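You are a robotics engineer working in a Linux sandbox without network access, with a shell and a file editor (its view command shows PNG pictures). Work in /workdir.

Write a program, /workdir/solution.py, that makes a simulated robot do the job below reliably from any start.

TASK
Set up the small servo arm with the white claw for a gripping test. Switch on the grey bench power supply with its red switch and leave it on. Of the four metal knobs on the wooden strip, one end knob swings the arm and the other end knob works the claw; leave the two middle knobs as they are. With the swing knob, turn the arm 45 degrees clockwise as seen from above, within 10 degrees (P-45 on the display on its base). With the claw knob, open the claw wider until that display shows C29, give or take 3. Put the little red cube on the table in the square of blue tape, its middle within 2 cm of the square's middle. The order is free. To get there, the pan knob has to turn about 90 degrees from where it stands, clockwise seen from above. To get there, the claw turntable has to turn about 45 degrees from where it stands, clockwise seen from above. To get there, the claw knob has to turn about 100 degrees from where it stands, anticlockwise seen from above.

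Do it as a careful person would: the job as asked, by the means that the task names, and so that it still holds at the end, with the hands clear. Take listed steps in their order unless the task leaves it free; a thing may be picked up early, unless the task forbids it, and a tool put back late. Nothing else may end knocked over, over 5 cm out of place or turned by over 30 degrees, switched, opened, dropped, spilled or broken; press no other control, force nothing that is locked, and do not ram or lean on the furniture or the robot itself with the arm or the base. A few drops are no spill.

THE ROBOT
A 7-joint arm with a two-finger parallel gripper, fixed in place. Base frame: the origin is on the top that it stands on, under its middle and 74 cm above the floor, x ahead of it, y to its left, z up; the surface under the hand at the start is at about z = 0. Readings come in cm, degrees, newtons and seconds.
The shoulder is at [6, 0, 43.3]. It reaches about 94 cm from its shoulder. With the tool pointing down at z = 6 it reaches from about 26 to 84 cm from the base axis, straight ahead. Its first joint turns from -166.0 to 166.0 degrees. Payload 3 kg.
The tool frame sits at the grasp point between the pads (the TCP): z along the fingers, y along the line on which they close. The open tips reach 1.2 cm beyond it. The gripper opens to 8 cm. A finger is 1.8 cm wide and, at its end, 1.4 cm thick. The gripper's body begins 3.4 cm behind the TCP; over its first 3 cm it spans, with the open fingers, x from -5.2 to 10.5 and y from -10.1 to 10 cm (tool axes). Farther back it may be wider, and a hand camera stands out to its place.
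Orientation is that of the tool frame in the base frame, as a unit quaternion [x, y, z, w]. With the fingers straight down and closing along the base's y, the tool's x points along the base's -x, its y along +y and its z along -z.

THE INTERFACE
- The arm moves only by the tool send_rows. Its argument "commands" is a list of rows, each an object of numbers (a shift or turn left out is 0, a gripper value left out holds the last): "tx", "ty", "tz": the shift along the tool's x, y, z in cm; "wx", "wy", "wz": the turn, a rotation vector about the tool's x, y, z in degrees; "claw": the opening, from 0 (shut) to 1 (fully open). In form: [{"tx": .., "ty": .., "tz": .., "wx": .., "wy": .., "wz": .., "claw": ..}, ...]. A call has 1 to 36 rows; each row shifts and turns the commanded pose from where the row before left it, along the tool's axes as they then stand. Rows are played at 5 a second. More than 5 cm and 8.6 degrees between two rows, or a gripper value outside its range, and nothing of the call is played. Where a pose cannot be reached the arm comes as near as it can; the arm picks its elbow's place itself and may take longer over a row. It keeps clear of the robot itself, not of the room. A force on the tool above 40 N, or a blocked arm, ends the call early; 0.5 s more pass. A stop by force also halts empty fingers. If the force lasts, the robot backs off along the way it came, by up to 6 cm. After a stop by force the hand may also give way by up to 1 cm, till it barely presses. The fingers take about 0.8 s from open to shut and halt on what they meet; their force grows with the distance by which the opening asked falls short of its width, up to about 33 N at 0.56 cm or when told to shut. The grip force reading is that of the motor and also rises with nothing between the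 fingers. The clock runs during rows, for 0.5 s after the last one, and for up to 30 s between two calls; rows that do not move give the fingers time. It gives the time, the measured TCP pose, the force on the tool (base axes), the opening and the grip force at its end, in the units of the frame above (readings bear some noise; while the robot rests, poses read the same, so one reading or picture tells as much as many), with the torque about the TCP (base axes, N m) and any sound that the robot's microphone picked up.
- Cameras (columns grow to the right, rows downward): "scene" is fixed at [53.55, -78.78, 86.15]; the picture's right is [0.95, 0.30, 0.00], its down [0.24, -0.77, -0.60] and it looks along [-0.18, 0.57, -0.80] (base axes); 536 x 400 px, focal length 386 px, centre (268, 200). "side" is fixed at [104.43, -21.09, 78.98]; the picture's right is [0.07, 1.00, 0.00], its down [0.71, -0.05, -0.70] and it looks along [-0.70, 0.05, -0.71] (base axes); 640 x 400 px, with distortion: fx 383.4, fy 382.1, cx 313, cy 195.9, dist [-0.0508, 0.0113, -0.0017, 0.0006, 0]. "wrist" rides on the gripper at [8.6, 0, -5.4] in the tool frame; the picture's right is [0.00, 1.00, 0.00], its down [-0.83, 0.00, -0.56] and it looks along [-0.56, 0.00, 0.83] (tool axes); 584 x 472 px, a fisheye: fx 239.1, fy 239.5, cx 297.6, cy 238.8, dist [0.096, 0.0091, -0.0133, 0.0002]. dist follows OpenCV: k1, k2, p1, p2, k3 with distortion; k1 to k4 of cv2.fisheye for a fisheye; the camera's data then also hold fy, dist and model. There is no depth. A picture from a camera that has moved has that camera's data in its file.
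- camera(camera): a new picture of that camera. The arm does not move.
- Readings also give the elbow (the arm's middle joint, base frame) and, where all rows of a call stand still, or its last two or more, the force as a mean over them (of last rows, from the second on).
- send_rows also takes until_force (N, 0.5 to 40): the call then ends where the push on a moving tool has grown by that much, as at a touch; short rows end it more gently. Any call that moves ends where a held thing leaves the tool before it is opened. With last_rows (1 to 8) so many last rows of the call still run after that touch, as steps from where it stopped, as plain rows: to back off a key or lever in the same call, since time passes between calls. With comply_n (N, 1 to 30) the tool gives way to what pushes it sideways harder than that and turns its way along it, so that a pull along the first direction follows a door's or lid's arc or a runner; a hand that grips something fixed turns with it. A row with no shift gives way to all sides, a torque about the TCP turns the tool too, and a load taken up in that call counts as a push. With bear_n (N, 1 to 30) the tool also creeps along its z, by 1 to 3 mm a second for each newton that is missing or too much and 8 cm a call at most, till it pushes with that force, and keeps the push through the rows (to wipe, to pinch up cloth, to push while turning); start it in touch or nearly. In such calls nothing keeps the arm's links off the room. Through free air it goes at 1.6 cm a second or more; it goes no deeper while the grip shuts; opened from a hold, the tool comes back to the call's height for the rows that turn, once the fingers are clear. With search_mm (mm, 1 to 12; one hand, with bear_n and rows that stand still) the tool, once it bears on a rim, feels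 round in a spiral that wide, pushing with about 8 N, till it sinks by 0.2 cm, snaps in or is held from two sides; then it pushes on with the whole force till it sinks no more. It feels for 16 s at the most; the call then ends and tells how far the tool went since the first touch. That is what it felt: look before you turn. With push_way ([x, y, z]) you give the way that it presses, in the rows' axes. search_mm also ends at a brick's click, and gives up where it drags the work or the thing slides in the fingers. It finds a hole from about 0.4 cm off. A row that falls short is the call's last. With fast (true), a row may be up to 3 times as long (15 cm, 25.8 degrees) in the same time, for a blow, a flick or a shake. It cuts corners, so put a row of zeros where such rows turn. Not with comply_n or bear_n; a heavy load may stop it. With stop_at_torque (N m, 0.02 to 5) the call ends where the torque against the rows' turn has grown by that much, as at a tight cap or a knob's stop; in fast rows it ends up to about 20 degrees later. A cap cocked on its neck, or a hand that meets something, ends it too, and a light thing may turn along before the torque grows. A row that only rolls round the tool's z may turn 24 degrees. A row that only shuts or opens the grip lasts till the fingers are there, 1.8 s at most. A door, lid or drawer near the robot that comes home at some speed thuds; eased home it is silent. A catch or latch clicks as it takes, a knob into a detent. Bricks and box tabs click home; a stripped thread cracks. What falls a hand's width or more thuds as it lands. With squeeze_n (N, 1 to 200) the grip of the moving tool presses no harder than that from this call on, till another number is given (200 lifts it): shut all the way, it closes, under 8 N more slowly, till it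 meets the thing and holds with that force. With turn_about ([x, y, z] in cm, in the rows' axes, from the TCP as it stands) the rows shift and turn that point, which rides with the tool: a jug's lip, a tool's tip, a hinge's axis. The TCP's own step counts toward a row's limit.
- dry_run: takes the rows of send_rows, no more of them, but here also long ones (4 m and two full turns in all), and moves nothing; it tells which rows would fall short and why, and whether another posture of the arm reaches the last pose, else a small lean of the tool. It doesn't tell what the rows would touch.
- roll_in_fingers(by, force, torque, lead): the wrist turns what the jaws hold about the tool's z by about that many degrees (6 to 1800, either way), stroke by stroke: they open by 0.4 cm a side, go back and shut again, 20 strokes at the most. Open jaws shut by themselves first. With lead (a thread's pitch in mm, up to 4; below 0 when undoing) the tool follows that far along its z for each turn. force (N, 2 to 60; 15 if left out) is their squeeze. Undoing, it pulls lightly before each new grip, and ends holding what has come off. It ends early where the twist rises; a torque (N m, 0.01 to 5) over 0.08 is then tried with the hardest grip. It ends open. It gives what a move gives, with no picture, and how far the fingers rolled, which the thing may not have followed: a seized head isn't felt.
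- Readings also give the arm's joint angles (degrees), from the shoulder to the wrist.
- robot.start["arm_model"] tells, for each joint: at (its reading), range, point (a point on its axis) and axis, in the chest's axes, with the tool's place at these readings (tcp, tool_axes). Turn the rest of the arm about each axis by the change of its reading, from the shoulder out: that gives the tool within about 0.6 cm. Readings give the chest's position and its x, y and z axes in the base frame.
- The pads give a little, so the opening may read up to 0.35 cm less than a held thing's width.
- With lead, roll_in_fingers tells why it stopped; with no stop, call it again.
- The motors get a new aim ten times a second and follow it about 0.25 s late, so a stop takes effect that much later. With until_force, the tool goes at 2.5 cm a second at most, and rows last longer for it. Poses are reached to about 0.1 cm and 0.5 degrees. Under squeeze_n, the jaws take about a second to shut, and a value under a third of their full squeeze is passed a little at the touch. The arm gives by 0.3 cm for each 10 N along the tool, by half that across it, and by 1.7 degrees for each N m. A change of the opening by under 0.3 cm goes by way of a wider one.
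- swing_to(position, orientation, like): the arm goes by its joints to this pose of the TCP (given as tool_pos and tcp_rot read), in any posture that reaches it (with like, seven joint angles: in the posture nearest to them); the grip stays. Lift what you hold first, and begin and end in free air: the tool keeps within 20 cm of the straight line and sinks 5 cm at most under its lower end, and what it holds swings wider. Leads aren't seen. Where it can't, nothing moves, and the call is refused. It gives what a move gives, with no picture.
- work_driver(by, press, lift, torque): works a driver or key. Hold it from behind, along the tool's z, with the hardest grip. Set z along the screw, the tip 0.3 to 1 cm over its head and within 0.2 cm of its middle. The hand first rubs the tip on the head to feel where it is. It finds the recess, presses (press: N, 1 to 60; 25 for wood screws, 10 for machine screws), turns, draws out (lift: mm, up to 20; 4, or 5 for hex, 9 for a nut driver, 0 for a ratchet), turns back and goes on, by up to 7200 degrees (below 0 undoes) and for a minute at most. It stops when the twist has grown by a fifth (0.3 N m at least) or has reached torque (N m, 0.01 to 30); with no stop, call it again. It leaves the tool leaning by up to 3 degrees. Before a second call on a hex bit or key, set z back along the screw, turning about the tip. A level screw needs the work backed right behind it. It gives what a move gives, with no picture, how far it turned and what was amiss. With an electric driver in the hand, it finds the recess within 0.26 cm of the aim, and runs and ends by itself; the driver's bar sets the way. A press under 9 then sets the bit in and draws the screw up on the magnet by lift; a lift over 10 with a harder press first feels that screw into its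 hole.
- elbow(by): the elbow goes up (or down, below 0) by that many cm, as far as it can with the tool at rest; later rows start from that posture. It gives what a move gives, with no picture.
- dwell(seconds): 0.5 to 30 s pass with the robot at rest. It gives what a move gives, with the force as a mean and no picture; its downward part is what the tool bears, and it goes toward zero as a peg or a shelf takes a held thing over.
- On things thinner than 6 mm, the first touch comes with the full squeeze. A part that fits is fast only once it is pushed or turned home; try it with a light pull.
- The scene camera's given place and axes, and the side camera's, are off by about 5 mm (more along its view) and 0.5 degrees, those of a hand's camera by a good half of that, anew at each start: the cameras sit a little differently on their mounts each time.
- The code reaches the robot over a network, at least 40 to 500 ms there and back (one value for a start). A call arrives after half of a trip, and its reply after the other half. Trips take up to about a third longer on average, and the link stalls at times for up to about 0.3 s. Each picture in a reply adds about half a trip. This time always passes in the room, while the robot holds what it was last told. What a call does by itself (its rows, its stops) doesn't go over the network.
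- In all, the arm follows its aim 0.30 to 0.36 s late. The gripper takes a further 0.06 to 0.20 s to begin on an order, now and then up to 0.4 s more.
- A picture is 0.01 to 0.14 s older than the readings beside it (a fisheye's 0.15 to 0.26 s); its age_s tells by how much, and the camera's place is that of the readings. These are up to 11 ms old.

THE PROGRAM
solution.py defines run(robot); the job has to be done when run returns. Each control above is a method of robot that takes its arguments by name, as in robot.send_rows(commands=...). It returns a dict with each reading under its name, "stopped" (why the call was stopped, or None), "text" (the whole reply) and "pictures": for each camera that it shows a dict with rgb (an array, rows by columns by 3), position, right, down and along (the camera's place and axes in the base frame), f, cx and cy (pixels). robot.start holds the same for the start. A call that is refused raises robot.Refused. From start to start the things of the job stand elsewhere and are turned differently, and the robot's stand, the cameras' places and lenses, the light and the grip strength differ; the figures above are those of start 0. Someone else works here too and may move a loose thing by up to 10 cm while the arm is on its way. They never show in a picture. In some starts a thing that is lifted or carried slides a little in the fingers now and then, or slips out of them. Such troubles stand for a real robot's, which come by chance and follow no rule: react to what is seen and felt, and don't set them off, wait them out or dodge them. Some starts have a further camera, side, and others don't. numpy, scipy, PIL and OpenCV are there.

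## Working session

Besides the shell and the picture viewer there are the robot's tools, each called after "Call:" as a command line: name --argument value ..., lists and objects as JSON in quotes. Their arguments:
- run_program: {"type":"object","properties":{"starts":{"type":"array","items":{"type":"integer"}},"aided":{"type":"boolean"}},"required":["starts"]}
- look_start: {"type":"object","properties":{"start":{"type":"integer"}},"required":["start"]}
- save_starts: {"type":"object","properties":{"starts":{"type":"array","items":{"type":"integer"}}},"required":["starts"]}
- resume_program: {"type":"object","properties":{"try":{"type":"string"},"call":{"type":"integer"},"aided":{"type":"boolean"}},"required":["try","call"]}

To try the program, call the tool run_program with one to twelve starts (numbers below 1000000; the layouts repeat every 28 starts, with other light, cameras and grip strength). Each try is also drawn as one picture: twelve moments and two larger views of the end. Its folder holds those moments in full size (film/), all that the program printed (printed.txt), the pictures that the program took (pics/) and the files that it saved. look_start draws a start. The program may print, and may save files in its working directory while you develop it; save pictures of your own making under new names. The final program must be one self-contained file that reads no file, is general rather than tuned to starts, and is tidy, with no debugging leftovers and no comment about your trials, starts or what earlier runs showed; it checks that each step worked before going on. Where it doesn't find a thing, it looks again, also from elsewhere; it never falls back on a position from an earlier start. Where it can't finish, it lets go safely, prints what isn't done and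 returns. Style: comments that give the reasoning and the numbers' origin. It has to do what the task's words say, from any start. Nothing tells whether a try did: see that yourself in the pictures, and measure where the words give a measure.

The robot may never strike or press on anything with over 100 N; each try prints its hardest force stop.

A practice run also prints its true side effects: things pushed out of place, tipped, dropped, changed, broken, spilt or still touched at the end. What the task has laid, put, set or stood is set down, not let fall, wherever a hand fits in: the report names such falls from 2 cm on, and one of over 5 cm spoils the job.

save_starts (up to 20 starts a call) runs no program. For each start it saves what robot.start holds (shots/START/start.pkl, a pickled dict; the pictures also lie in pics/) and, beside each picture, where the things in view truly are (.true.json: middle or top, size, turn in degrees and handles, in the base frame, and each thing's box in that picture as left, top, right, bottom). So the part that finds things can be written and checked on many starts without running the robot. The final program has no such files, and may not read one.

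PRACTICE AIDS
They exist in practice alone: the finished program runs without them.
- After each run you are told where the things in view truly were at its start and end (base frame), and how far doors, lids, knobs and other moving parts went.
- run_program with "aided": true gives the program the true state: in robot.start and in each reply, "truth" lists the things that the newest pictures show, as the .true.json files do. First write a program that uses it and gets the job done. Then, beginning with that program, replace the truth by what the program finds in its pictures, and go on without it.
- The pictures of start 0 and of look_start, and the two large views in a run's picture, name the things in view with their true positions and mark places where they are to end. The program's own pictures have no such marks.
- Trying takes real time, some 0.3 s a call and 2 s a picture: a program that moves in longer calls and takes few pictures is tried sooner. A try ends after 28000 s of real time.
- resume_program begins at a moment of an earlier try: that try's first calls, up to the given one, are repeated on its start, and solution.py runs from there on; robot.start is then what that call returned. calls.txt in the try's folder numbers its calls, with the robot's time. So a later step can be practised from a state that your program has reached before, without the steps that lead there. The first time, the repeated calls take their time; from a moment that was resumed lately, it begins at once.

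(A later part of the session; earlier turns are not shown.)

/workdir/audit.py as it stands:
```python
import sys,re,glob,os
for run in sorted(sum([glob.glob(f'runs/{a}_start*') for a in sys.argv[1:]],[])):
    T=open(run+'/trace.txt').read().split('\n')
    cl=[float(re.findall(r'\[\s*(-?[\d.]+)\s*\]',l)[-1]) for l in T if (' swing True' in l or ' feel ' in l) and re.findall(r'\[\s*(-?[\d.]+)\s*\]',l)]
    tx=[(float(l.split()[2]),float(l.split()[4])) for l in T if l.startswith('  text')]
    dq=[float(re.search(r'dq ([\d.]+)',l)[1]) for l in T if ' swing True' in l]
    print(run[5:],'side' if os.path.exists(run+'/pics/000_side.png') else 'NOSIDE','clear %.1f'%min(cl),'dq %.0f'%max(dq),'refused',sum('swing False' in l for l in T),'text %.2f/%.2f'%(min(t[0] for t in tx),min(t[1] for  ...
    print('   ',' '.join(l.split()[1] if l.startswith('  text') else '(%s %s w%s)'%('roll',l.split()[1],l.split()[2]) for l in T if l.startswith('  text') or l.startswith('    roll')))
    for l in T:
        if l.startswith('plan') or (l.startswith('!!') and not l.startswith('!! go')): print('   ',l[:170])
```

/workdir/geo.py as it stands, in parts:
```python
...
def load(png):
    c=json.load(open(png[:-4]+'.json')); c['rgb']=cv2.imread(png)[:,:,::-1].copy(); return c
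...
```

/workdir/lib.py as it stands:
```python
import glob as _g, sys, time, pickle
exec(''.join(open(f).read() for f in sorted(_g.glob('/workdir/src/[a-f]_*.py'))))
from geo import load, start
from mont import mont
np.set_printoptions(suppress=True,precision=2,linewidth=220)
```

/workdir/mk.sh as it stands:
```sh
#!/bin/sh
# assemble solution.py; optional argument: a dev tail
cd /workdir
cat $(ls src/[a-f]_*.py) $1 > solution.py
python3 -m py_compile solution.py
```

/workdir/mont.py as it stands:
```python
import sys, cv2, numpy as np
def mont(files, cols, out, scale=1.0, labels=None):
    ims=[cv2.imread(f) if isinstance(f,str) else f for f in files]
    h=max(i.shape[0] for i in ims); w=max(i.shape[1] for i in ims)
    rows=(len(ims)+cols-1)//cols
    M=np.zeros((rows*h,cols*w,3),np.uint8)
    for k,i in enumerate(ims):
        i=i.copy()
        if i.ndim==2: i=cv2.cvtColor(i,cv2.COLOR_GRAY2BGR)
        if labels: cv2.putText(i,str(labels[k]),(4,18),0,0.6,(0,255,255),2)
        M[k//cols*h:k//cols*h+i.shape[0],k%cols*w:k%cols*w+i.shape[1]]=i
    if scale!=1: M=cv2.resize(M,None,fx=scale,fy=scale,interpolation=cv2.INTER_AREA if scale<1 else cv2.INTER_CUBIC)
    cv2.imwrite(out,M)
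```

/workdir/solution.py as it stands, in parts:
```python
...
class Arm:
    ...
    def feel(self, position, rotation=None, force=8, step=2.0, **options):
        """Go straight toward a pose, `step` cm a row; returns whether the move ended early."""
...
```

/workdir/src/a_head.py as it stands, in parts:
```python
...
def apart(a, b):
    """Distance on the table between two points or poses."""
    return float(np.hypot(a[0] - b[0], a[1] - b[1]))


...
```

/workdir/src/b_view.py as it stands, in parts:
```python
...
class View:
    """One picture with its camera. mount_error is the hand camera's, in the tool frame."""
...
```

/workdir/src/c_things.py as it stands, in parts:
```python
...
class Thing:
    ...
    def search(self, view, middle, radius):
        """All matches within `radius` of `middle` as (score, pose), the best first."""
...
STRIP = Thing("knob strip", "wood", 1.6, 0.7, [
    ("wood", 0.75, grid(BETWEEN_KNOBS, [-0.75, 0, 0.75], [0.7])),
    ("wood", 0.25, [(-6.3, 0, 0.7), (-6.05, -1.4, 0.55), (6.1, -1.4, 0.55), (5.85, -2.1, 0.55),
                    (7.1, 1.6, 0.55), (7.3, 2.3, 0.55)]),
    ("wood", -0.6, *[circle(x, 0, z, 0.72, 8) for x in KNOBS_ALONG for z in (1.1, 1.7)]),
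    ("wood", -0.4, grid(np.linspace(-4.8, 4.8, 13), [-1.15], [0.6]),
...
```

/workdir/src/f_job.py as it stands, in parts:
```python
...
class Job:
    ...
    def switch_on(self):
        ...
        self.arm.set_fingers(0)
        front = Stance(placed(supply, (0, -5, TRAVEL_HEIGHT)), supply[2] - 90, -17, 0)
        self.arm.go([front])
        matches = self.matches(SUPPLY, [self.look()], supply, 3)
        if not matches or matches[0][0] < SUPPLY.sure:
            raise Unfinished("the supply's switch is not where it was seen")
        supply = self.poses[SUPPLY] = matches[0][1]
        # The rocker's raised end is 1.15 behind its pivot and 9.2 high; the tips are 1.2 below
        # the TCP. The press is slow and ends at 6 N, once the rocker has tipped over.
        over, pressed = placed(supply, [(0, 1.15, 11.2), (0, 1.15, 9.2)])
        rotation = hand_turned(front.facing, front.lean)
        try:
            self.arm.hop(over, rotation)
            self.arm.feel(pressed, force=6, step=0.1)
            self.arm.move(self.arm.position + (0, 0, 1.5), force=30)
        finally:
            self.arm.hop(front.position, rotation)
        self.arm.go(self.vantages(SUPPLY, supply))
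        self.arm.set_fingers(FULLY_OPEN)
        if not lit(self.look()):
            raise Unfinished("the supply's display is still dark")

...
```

```bash
cd /workdir; python3 audit.py 014 | cut -c1-260; sed -n 1,50p runs/014_start1004/trace.txt | cut -c1-220; grep -n -B12 -A14 "pick_cube" runs/014_start1004/trace.txt | cut -c1-170; grep -h "the force on the tool changed" runs/01[134]_start*/trace.txt | cut -c1-170
```

```text
014_start1004 side clear 3.4 dq 4 refused 0 text 0.71/0.04 lit ['0.00', '0.00', '0.00', '0.79'] noway 0
    P0T0R0C18 (roll -96 w0.52) P0T0R0C29 (roll 90 w0.39) P-27T0R0C29 (roll 36 w0.41) P-45T0R0C29 (roll -105 w0.41) P7T0R0C29 (roll -86 w0.38) P50T0R0C29 P50T0R0C29 (roll 105 w0.4) P-2T0R0C29 (roll 86 w0.39) P-45T0R0C29 P-45T0R0C29
    !! switch_on Unfinished("the supply's display is still dark")
    plan [41.53 58.88 82.12] pan -45 grip 82 0 83 landing 150 0 hops 11
    !! pick_cube Unfinished('the cube is not where it was seen')
    plan [45.94 49.96 78.62] pan 50 grip 349 0 14 landing 405 0 hops 2
    plan [46.25 50.24 88.88] pan 50 grip 359 0 16 landing 405 0 hops 2
014_start1007 side clear 2.9 dq 3 refused 0 text 0.76/0.08 lit ['0.00', '0.74'] noway 1
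    P0T0R0C18 (roll -96 w0.56) P0T0R0C29 (roll 90 w0.53) P-41T0R0C29 (roll 8 w0.55) P-44T0R0C29 P-44T0R0C29
    plan [ 72.92 -37.74  77.12] pan -44 grip 155 -10 82 landing 420 -10 hops 7
014_start1010 side clear 3.4 dq 10 refused 0 text 0.79/0.05 lit ['0.00', '0.67'] noway 0
    P0T0R0C18 (roll -96 w0.56) P0T0R0C29 (roll 90 w0.42) P-26T0R0C29 (roll 38 w0.37) P-45T0R0C29 P-45T0R0C29
    plan [ 68.53 -44.57  14.25] pan -45 grip 194 -10 45 landing 420 -10 hops 7
014_start1018 side clear 2.8 dq 4 refused 0 text 0.77/0.08 lit ['0.00', '0.65'] noway 0
    P0T0R0C18 (roll -96 w0.52) P0T0R0C29 (roll 90 w0.55) P-42T0R0C29 P-42T0R0C29
    plan [ 74.22 -31.04  32.5 ] pan -42 grip 122 -10 28 landing 60 -10 hops 2
  matches power supply 2 0.57[-0.95 66.29 93.  ]
      swing True [ 36.  26.  27. 126. -18.  39. -17.] dq 0.6 [29.21 47.13 18.25] [13.95]
      swing True [ 34.  55.  52. 103. -37.  46. -73.] dq 0.8 [13.22 63.99 17.96] [7.14]
    go [13.19 64.03 18.  ] -7 -15 105
  matches power supply 1 0.87[-1.19 66.88 90.  ]
  lit 0.00
        fingers (0,) -> 0.0
      swing True [ 37.  57.  51. 100. -37.  46. -71.] dq 1.5 [12.25 64.58 16.33] [7.85]
      swing True [ 40.  60.  52.  98. -39.  47. -73.] dq 1.0 [ 8.22 65.74 15.81] [5.76]
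      swing True [ 43.  62.  54.  96. -40.  48. -72.] dq 1.2 [ 3.82 66.9  16.01] [3.36]
    go [ 3.81 66.88 16.  ] 0 -17 150
  matches power supply 1 1.00[-1.27 66.92 89.25]
      swing True [ 48.  72.  55.  92. -52.  47. -63.] dq 2.0 [-2.43 66.91 11.19] [4.24]
        feel [-2.39 67.01  9.93] err [0.03 0.08 0.73] [ 49.  72.  53.  91. -50.  46. -64.] [5.] stopped in row 15: the force on the tool changed by as much as was asked; the commanded pose now lies on the row's line, as 
        feel [-2.5  67.   11.47] err [-0.11 -0.01  0.04] [ 49.  70.  54.  92. -49.  47. -64.] [4.05] 
      swing True [ 39.  68.  60.  95. -49.  52. -68.] dq 1.5 [ 3.8  66.88 15.96] [4.12]
      swing True [ 33.  66.  59.  97. -48.  51. -67.] dq 1.9 [10.13 65.91 16.12] [8.]
      swing True [ 30.  65.  60. 101. -49.  50. -63.] dq 2.8 [11.84 64.57 16.71] [8.92]
      swing True [ 28.  62.  60. 103. -49.  49. -62.] dq 2.6 [12.69 63.73 18.01] [8.64]
    go [12.69 63.74 18.  ] -11 -15 43
        fingers (8.0,) -> 8.0
  lit 0.00
!! switch_on Unfinished("the supply's display is still dark")
      swing True [ 29.  60.  58. 104. -46.  48. -64.] dq 0.3 [12.7  63.74 17.98] [8.97]
    go [12.69 63.74 18.  ] -11 -15 35
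  matches power supply 1 0.86[-1.22 66.83 90.25]
  lit 0.00
        fingers (0,) -> 0.0
      swing True [ 33.  64.  57.  98. -48.  50. -65.] dq 0.8 [13.13 65.74 16.15] [9.58]
      swing True [ 36.  67.  57.  95. -48.  51. -67.] dq 1.7 [ 9.95 66.36 14.57] [8.29]
      swing True [ 40.  68.  60.  95. -49.  52. -68.] dq 1.0 [ 3.75 66.86 16.01] [4.04]
    go [ 3.77 66.85 16.  ] 0 -17 149
  matches power supply 1 1.00[-1.26 66.86 89.5 ]
      swing True [ 46.  74.  58.  92. -55.  49. -62.] dq 2.3 [-2.39 66.86 11.24] [4.79]
        feel [-2.4  66.86  9.89] err [ 0.01 -0.01  0.69] [ 48.  74.  55.  92. -53.  47. -63.] [5.58] stopped in row 18: the force on the tool changed by as much as was asked; the commanded pose now lies on the row's line
        feel [-2.35 66.94 11.31] err [ 0.05  0.08 -0.08] [ 47.  72.  56.  92. -52.  48. -63.] [4.71] 
      swing True [ 38.  70.  62.  95. -52.  54. -67.] dq 2.0 [ 3.8  66.84 15.99] [4.25]
      swing True [ 35.  67.  58.  98. -50.  52. -69.] dq 0.4 [ 8.38 65.29 14.91] [7.16]
      swing True [ 32.  64.  59. 101. -49.  51. -69.] dq 1.1 [10.79 64.41 16.19] [8.26]
      swing True [ 28.  62.  60. 103. -49.  49. -63.] dq 1.5 [12.71 63.79 18.03] [8.83]
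    go [12.71 63.74 18.  ] -10 -15 44
        fingers (8.0,) -> 7.97
  lit 0.79
on; mount [0.11 0.02 0.11] 0.86
  matches rig's display 2 0.88[35.26 36.62 92.25] 0.78[ 17.38  82.82 280.25] 0.72[ 17.66  81.19 279.5 ]
      swing True [ 21.  45.  47. 110. -22.  48. -16.] dq 0.8 [27.41 55.37 18.7 ] [17.41]
      swing True [ 13.  37.  36. 120.   0.  43.  16.] dq 0.4 [37.62 43.16 16.07] [17.41]
      swing True [  5.  28.  25. 129.  22.  42.  43.] dq 1.5 [44.41 29.95 16.  ] [17.41]
    go [44.4  29.96 16.  ] 147 30 56
  matches rig's display 1 1.54[34.66 36.6  89.75]
165-    go [30.62 51.74 16.  ] 210 0 23
166-  matches taped square 1 1.00[30.46 51.88 89.88]
167-  matches red cube 2 0.65[41.89 58.84 28.75] 0.60[41.11 58.56 -2.5 ] 0.36[30.87 85.59 47.  ]
168-      swing True [ 68.  46. -11.  92.  11.  43.  22.] dq 0.5 [41.9  58.87 15.97] [13.45]
169-    go [41.89 58.84 16.  ] 210 0 15
170-  matches red cube 1 0.64[41.53 58.88 82.12]
171-plan [41.53 58.88 82.12] pan -45 grip 82 0 83 landing 150 0 hops 11
172-      swing True [ 52.  46.  10.  94.  -7.  44. -52.] dq 1.9 [38.26 58.82 14.93] [17.41]
173-      swing True [  44.   47.   20.   95.  -20.   46. -103.] dq 0.6 [38.12 58.1  14.69] [17.41]
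174-      swing True [  32.   51.   32.   91.  -34.   48. -184.] dq 0.5 [41.55 58.87 16.02] [17.41]
175-        feel [41.37 58.85  9.05] err [-0.16 -0.03  0.05] [  34.   59.   29.   88.  -38.   44. -182.] [17.41] 
176-  matches red cube 1 
177:!! pick_cube Unfinished('the cube is not where it was seen')
178-        fingers (3.4,) -> 3.43
179-        feel [41.39 58.89 16.04] err [0.01 0.06 0.04] [  32.   51.   32.   91.  -34.   48. -184.] [17.41] 
180-        fingers (8.0,) -> 7.96
181-      swing True [  32.   51.   32.   92.  -34.   47. -162.] dq 0.6 [41.4  58.88 16.03] [17.41]
182-    go [41.38 58.83 16.  ] 60 0 13
183-  matches red cube 1 0.69[45.99 49.79 88.88]
184-      swing True [  28.   41.   24.  105.  -26.   39. -173.] dq 0.7 [46.   49.79 15.97] [17.41]
185-    go [45.99 49.79 16.  ] 60 0 17
186-  matches red cube 1 0.77[45.94 49.96 78.62]
187-plan [45.94 49.96 78.62] pan 50 grip 349 0 14 landing 405 0 hops 2
188-      swing True [  -1.   25.   26.  134.  -26.   24. -184.] dq 1.0 [50.85 24.06 16.39] [17.41]
189-      swing True [ -30.    9.   27.  163.  -26.   10. -196.] dq 1.4 [40.52  2.49 15.98] [17.41]
190-        feel [40.55  2.55 13.1 ] err [-0.01  0.05  0.1 ] [ -21.   16.   15.  160.  -41.    6. -185.] [17.41] 
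191-    go [40.56  2.5  13.  ] 39 0 123
        feel [76.91  2.39  9.7 ] err [ 0.  -0.   0.5] [-42.  79.  57.  79. -52.  54. -71.] [4.3] stopped in row 20: the force on the tool changed by as much as was asked;
        feel [ 61.87 -30.57   1.48] err [0.12 0.1  0.58] [-32.  58.   4.  97.  -7.  26.  96.] [11.74] stopped in row 6: the force on the tool changed by as much as was as
        feel [76.99  2.42  9.68] err [-0.01  0.03  0.48] [-42.  79.  57.  79. -52.  54. -71.] [4.24] stopped in row 21: the force on the tool changed by as much as was as
        feel [ 61.87 -30.74   1.45] err [ 0.01 -0.13  0.55] [-28.  58.  -0.  97.   0.  25.  93.] [10.72] stopped in row 6: the force on the tool changed by as much as was
        feel [76.76  2.3   9.71] err [ 0.   -0.02  0.51] [-42.  78.  56.  80. -51.  53. -71.] [4.27] stopped in row 20: the force on the tool changed by as much as was as
        feel [ 61.8  -30.64   1.6 ] err [ 0.03 -0.03  0.7 ] [ -60.   70.   39.   88.  -63.   53. -202.] [11.97] stopped in row 6: the force on the tool changed by as much
        feel [76.85  2.39  9.7 ] err [-0.    0.05  0.5 ] [-42.  78.  56.  80. -51.  53. -71.] [4.27] stopped in row 20: the force on the tool changed by as much as was as
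        feel [ 61.83 -30.55   1.51] err [0.01 0.01 0.61] [ -62.   71.   41.   88.  -66.   55. -201.] [12.62] stopped in row 7: the force on the tool changed by as much as
        feel [-2.39 66.82  9.83] err [0.04 0.   0.63] [ 48.  73.  54.  92. -52.  46. -63.] [5.48] stopped in row 19: the force on the tool changed by as much as was asked
        feel [30.65 51.89  1.37] err [0.14 0.04 0.47] [  67.   52.   -2.  112.    4.   16. -163.] [11.72] stopped in row 7: the force on the tool changed by as much as wa
        feel [76.87  2.32  9.69] err [-0.06 -0.09  0.49] [-42.  79.  57.  79. -52.  54. -72.] [4.26] stopped in row 19: the force on the tool changed by as much as was as
        feel [ 61.77 -30.7    1.74] err [ 0.02 -0.12  0.84] [-42.  58.  13.  97. -24.  28. 105.] [11.45] stopped in row 5: the force on the tool changed by as much as was
        feel [76.97  2.4   9.68] err [0.03 0.03 0.48] [-42.  79.  57.  79. -52.  54. -72.] [4.31] stopped in row 21: the force on the tool changed by as much as was asked
        feel [76.87  2.24  9.73] err [-0.04 -0.08  0.53] [-42.  78.  57.  80. -52.  53. -71.] [4.3] stopped in row 18: the force on the tool changed by as much as was ask
        feel [ 61.8  -30.64   1.33] err [ 0.04 -0.07  0.43] [-38.  58.   8.  97. -16.  26. 102.] [11.97] stopped in row 7: the force on the tool changed by as much as was
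        feel [77.02  2.66  9.63] err [0.04 0.22 0.43] [-41.  78.  56.  79. -50.  53. -71.] [4.08] stopped in row 21: the force on the tool changed by as much as was asked
        feel [ 61.87 -30.64   1.6 ] err [0.05 0.04 0.7 ] [ -62.   71.   40.   88.  -65.   55. -202.] [12.52] stopped in row 6: the force on the tool changed by as much as
        feel [-2.36 66.82  9.69] err [ 0.   -0.04  0.49] [ 49.  72.  53.  92. -50.  45. -64.] [5.28] stopped in row 20: the force on the tool changed by as much as was as
        feel [30.49 51.9   1.38] err [-0.02 -0.04  0.48] [ 78.  52. -10. 111.  26.  18.  92.] [7.62] stopped in row 7: the force on the tool changed by as much as was ask
        feel [-2.39 67.01  9.93] err [0.03 0.08 0.73] [ 49.  72.  53.  91. -50.  46. -64.] [5.] stopped in row 15: the force on the tool changed by as much as was asked; 
        feel [-2.4  66.86  9.89] err [ 0.01 -0.01  0.69] [ 48.  74.  55.  92. -53.  47. -63.] [5.58] stopped in row 18: the force on the tool changed by as much as was as
        feel [30.48 51.88  1.52] err [ 0.04 -0.03  0.62] [  61.   51.    3.  112.   -8.   16. -155.] [13.9] stopped in row 6: the force on the tool changed by as much as 
        feel [76.91  2.55  9.78] err [-0.03  0.07  0.58] [-42.  78.  57.  79. -52.  54. -71.] [4.24] stopped in row 17: the force on the tool changed by as much as was as
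        feel [ 61.79 -30.59   1.65] err [ 0.   -0.03  0.75] [-21.  58.  -7.  97.  -9.  26. 104.] [8.01] stopped in row 6: the force on the tool changed by as much as was 
        feel [71.94  2.4   9.89] err [ 0.05 -0.    0.69] [-49.  73.  56.  94. -53.  48. -67.] [4.71] stopped in row 17: the force on the tool changed by as much as was as
        feel [ 56.81 -30.62   1.52] err [-0.02 -0.01  0.62] [-22.  54.  -8. 108. -10.  20. 103.] [6.4] stopped in row 7: the force on the tool changed by as much as was a
        feel [76.73  2.36  9.69] err [0.01 0.02 0.49] [-42.  78.  56.  80. -52.  54. -71.] [4.23] stopped in row 20: the force on the tool changed by as much as was asked
        feel [ 61.87 -30.6    1.47] err [ 0.07 -0.03  0.57] [-21.  58.  -7.  97. -10.  26. 104.] [7.99] stopped in row 7: the force on the tool changed by as much as was 
```

```bash
cd /workdir; grep -H "matches knob strip 1 " runs/01[134]_start*/trace.txt | sed -E 's#runs/##; s#/trace.txt: *matches knob strip 1##' | sort -k2 -n | cut -c1-120 | sed -n 1,24p; sed -n 20,32p runs/014_start1004/calls.txt | cut -c1-200
```

```text
013_start1016 
013_start1016 0.35[ -4.87 -28.48  87.25] 0.31[ -8.67 -29.97 338.  ] 0.31[ -8.66 -29.97 338.  ]
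013_start1016 0.36[ -8.12 -30.08 337.  ]
013_start1016 0.42[ -5.88 -22.08 158.25]
013_start1017 0.45[ 11.76 -39.52  39.5 ] 0.45[ 11.74 -39.48  40.  ] 0.45[ 11.75 -39.48  40.  ]
011_start37 0.46[ 11.7 -39.6  38.5] 0.46[ 11.67 -39.72  38.  ] 0.39[ 13.91 -37.92  37.5 ]
013_start1016 0.49[ 11.89 -39.48  38.75] 0.49[ 11.88 -39.49  38.75] 0.40[ 14.12 -37.82  37.5 ]
011_start62 0.76[ 39.34   2.36 129.25] 0.76[ 39.35   2.35 129.25] 0.76[ 39.35   2.35 129.25]
014_start1004 0.78[ 39.75   1.78 127.5 ] 0.78[ 39.74   1.79 487.5 ] 0.78[ 39.75   1.79 127.5 ]
013_start21 0.80[ 39.82   1.86 127.25] 0.80[ 39.8    1.86 127.  ] 0.80[ 39.81   1.84 128.25]
014_start1010 0.81[  6.91 -39.69  38.  ] 0.81[  6.91 -39.7   38.  ] 0.81[  6.91 -39.7   38.  ]
011_start59 0.84[ 11.91 -39.66  38.75] 0.84[ 11.92 -39.68  38.75] 0.84[ 11.92 -39.67  39.  ]
011_start32 0.86[ 12.17 -39.53  39.5 ] 0.86[ 12.17 -39.54  39.5 ] 0.86[ 12.16 -39.52  39.5 ]
011_start70 0.86[ 11.98 -39.6   39.  ] 0.86[ 11.99 -39.59  39.  ] 0.86[ 11.98 -39.6   39.  ]
014_start1004 0.86[ 39.66   1.94 129.75] 0.86[ 39.67   1.93 129.75] 0.86[ 39.67   1.94 129.5 ]
014_start1004 0.87[ 39.65   1.93 129.5 ] 0.87[ 39.65   1.92 129.5 ] 0.87[ 39.64   1.92 129.5 ]
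014_start1004 0.88[ 39.81   1.71 128.5 ] 0.88[ 39.83   1.71 128.25] 0.88[ 39.82   1.71 128.25]
014_start1018 0.88[ 11.92 -39.62  39.  ] 0.88[ 11.92 -39.64  39.  ] 0.88[ 11.91 -39.63  39.  ]
011_start28 0.89[ 11.59 -39.79  38.25] 0.89[ 11.59 -39.81  38.25] 0.73[ 14.02 -37.78  39.5 ]
011_start59 0.89[ 11.85 -39.62  37.  ] 0.89[ 11.86 -39.61  37.  ] 0.89[ 11.86 -39.62  37.25]
011_start70 0.89[ 11.95 -39.65  38.25] 0.89[ 11.94 -39.66  38.25] 0.89[ 11.95 -39.66  38.25]
011_start32 0.90[ 12.12 -39.51  39.5 ] 0.90[ 12.12 -39.51  39.5 ] 0.90[ 12.12 -39.52  39.5 ]
011_start62 0.90[ 39.22   2.24 130.5 ] 0.90[ 39.22   2.24 130.5 ] 0.90[ 39.21   2.24 130.5 ]
011_start62 0.90[ 39.56   2.06 129.5 ] 0.90[ 39.57   2.05 129.5 ] 0.90[ 39.55   2.06 129.5 ]
20 36.5 s swing_to
21 38.9 s send_rows
22 40.5 s dwell
23 41.2 s camera
24 42.9 s swing_to
25 44.5 s dwell
26 45.0 s camera
27 49.6 s send_rows
28 51.6 s swing_to
29 53.1 s swing_to
30 54.6 s swing_to
31 56.2 s dwell
32 56.7 s camera
```

```bash
cd /workdir; for r in 013_start1017 011_start37 013_start1016; do echo == $r; grep -B2 -A4 -E "matches knob strip 1 0.4[569]" runs/$r/trace.txt | cut -c1-140; done; python3 - <<'E'
from lib import *
import glob,geo
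ims=[];L=[]
for r,tr in (('013_start1017',(11.85,-39.68,38.3)),('011_start37',(11.85,-39.68,38.3)),('013_start1016',(11.85,-39.68,38.3)),('011_start62',(39.68,1.85,128.3)),('014_start1004',(39.68,1.85,128.3))):
    best=[]
    for f in sorted(glob.glob(f'runs/{r}/pics/*_wrist.png')):
        c=load(f)
        if apart(c['position'],tr)<13 and c['position'][2]<20:
            m=STRIP.search(View(c,np.zeros(3)),tr,5)
            best.append((m[0][0] if m else 0,f))
    s,f=min(best); ims.append(f); L.append(f'{r} {f[-13:-10]} {s:.2f}')
mont(ims,3,'v/m.png',labels=L)
E
```

```text
== 013_start1017
        feel [ 15.54 -36.37  12.04] err [ 0.08 -0.01  0.04] [-30.  25. -32. 151.  64.  15.  -1.] [12.52] 
    go [ 15.46 -36.36  12.  ] 58 0 127
  matches knob strip 1 0.45[ 11.76 -39.52  39.5 ] 0.45[ 11.74 -39.48  40.  ] 0.45[ 11.75 -39.48  40.  ]
        fingers (1.6,) -> 1.63
        feel [ 15.31 -36.16   6.06] err [-0.15  0.2   0.06] [-39.  37. -21. 144.  81.  13. -16.] [12.52] 
        feel [ 15.47 -36.38   6.04] err [ 0.01 -0.02  0.04] [-40.  37. -21. 143.  83.  12. -17.] [12.52] 
        feel [ 15.54 -36.53   3.88] err [ 0.08 -0.17 -0.12] [-41.  41. -19. 140.  87.  12. -21.] [12.52] 
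== 011_start37
        feel [ 15.53 -36.65  11.95] err [-0.01 -0.02 -0.05] [-28.  26. -34. 151.  64.  16.   1.] [11.97] 
    go [ 15.54 -36.63  12.  ] 56 0 124
  matches knob strip 1 0.46[ 11.7 -39.6  38.5] 0.46[ 11.67 -39.72  38.  ] 0.39[ 13.91 -37.92  37.5 ]
        fingers (1.6,) -> 1.58
        feel [ 15.46 -36.52   6.  ] err [-0.08  0.11  0.  ] [-38.  37. -22. 143.  83.  13. -15.] [11.97] 
        feel [ 15.58 -36.74   6.04] err [ 0.04 -0.11  0.04] [-38.  37. -22. 143.  82.  13. -14.] [11.97] 
        feel [ 15.54 -36.59   5.93] err [-0.    0.04 -0.07] [-38.  38. -22. 143.  81.  13. -13.] [11.97] 
== 013_start1016
        feel [ 15.7  -36.62  12.1 ] err [ 0.01 -0.03  0.1 ] [-28.  26. -34. 151.  63.  16.   2.] [11.97] 
    go [ 15.69 -36.59  12.  ] 57 0 124
  matches knob strip 1 0.49[ 11.89 -39.48  38.75] 0.49[ 11.88 -39.49  38.75] 0.40[ 14.12 -37.82  37.5 ]
        fingers (1.6,) -> 1.59
        feel [ 15.7  -36.64   5.97] err [ 0.01 -0.05 -0.03] [-39.  37. -21. 143.  81.  13. -14.] [11.97] 
        feel [ 15.69 -36.59   4.01] err [-0.   -0.    0.01] [-41.  41. -19. 140.  88.  12. -20.] [11.97] 
        fingers (0, 10) -> 0.54
```

View /workdir/v/m.png

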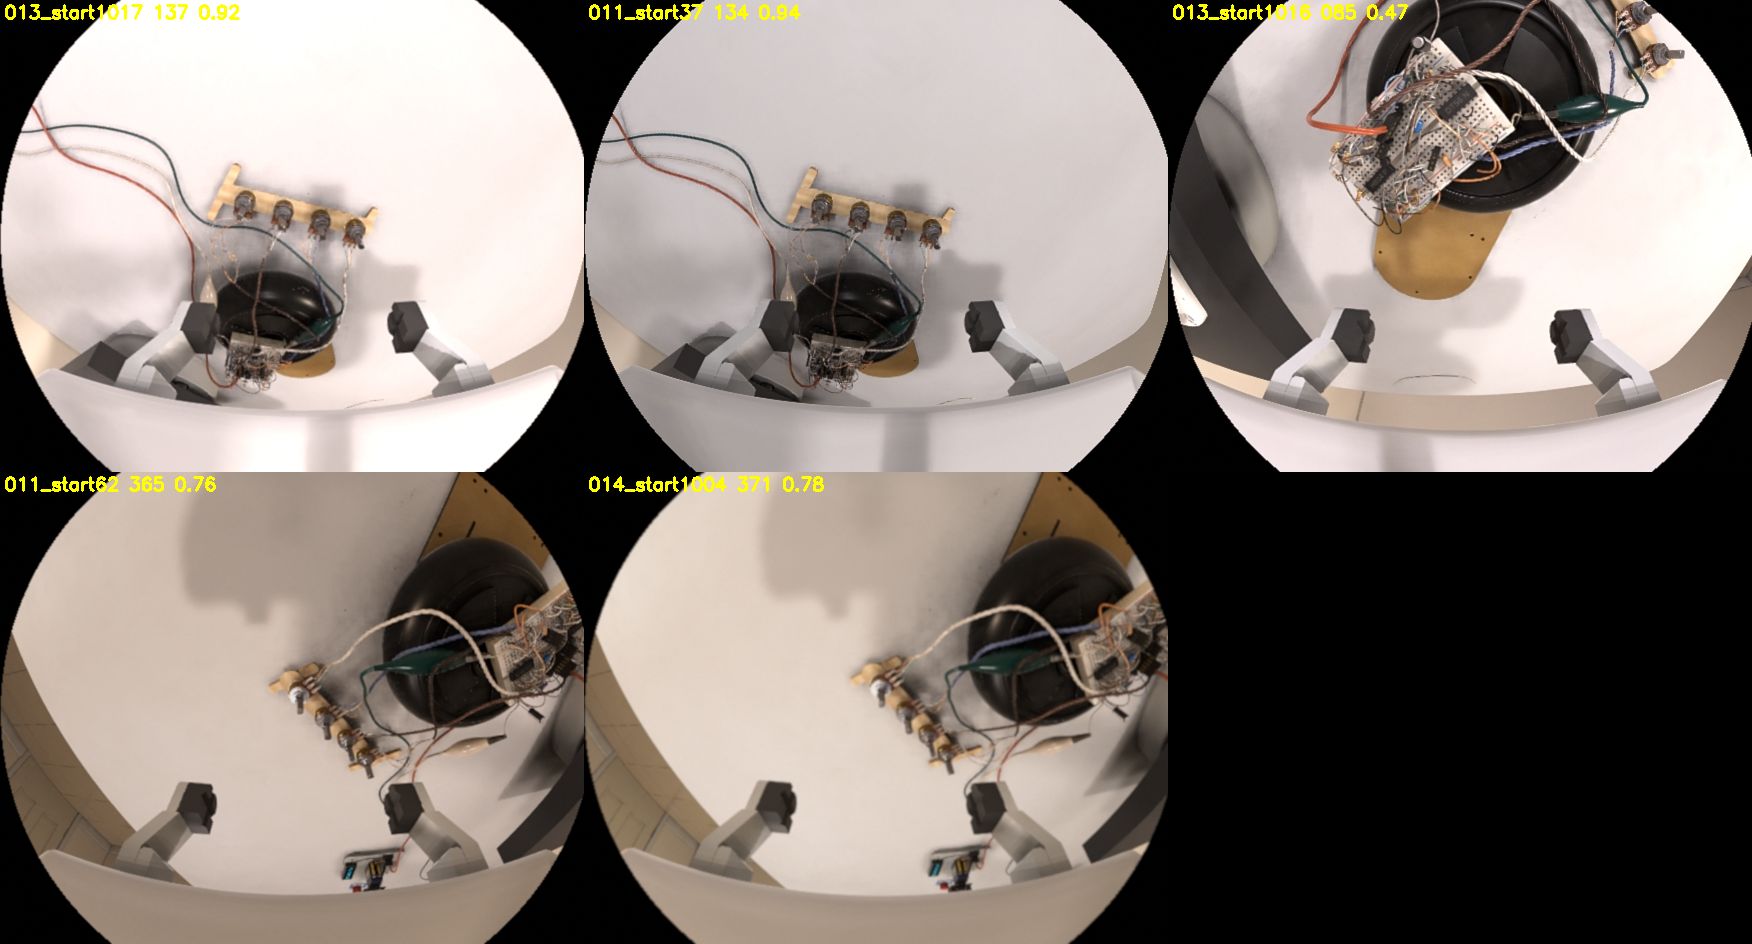

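```bash
cd /workdir; python3 - <<'E'
s=open('src/f_job.py').read()
a='''        # the TCP. The press is slow and ends at 6 N, once the rocker has tipped over.
'''
assert a in s
s=s.replace(a,'''        # the TCP. The rocker tips over at about 6 N, so a slow press ends a little above that.
''')
a='self.arm.feel(pressed, force=6, step=0.1)'
assert a in s
s=s.replace(a,'self.arm.feel(pressed, force=10, step=0.1)')
open('src/f_job.py','w').write(s)
E
./mk.sh; awk 'length>100' solution.py; tail -14 solution.py; grep -n -i -E "debug|trace|open\(|trial|start [0-9]" solution.py; md5sum solution.py
```

```text
        elif any(abs(self.values[letter] - self.first_values[letter]) > 1 for letter in "TR"):
            amiss.append("leaving the middle knobs as they were")
        return amiss


def run(robot):
    job = Job(robot)
    amiss = job.work()
    job.attempt(job.arm.rise)
    if amiss:
        print("Not done:", "; ".join(amiss))
    else:
        print(f"Done: the supply is on, the display shows P{job.values['P']} and "
              f"C{job.values['C']}, and the cube is in the square.")
6fc1a0a40d1a52098682945343f53843  solution.py
```

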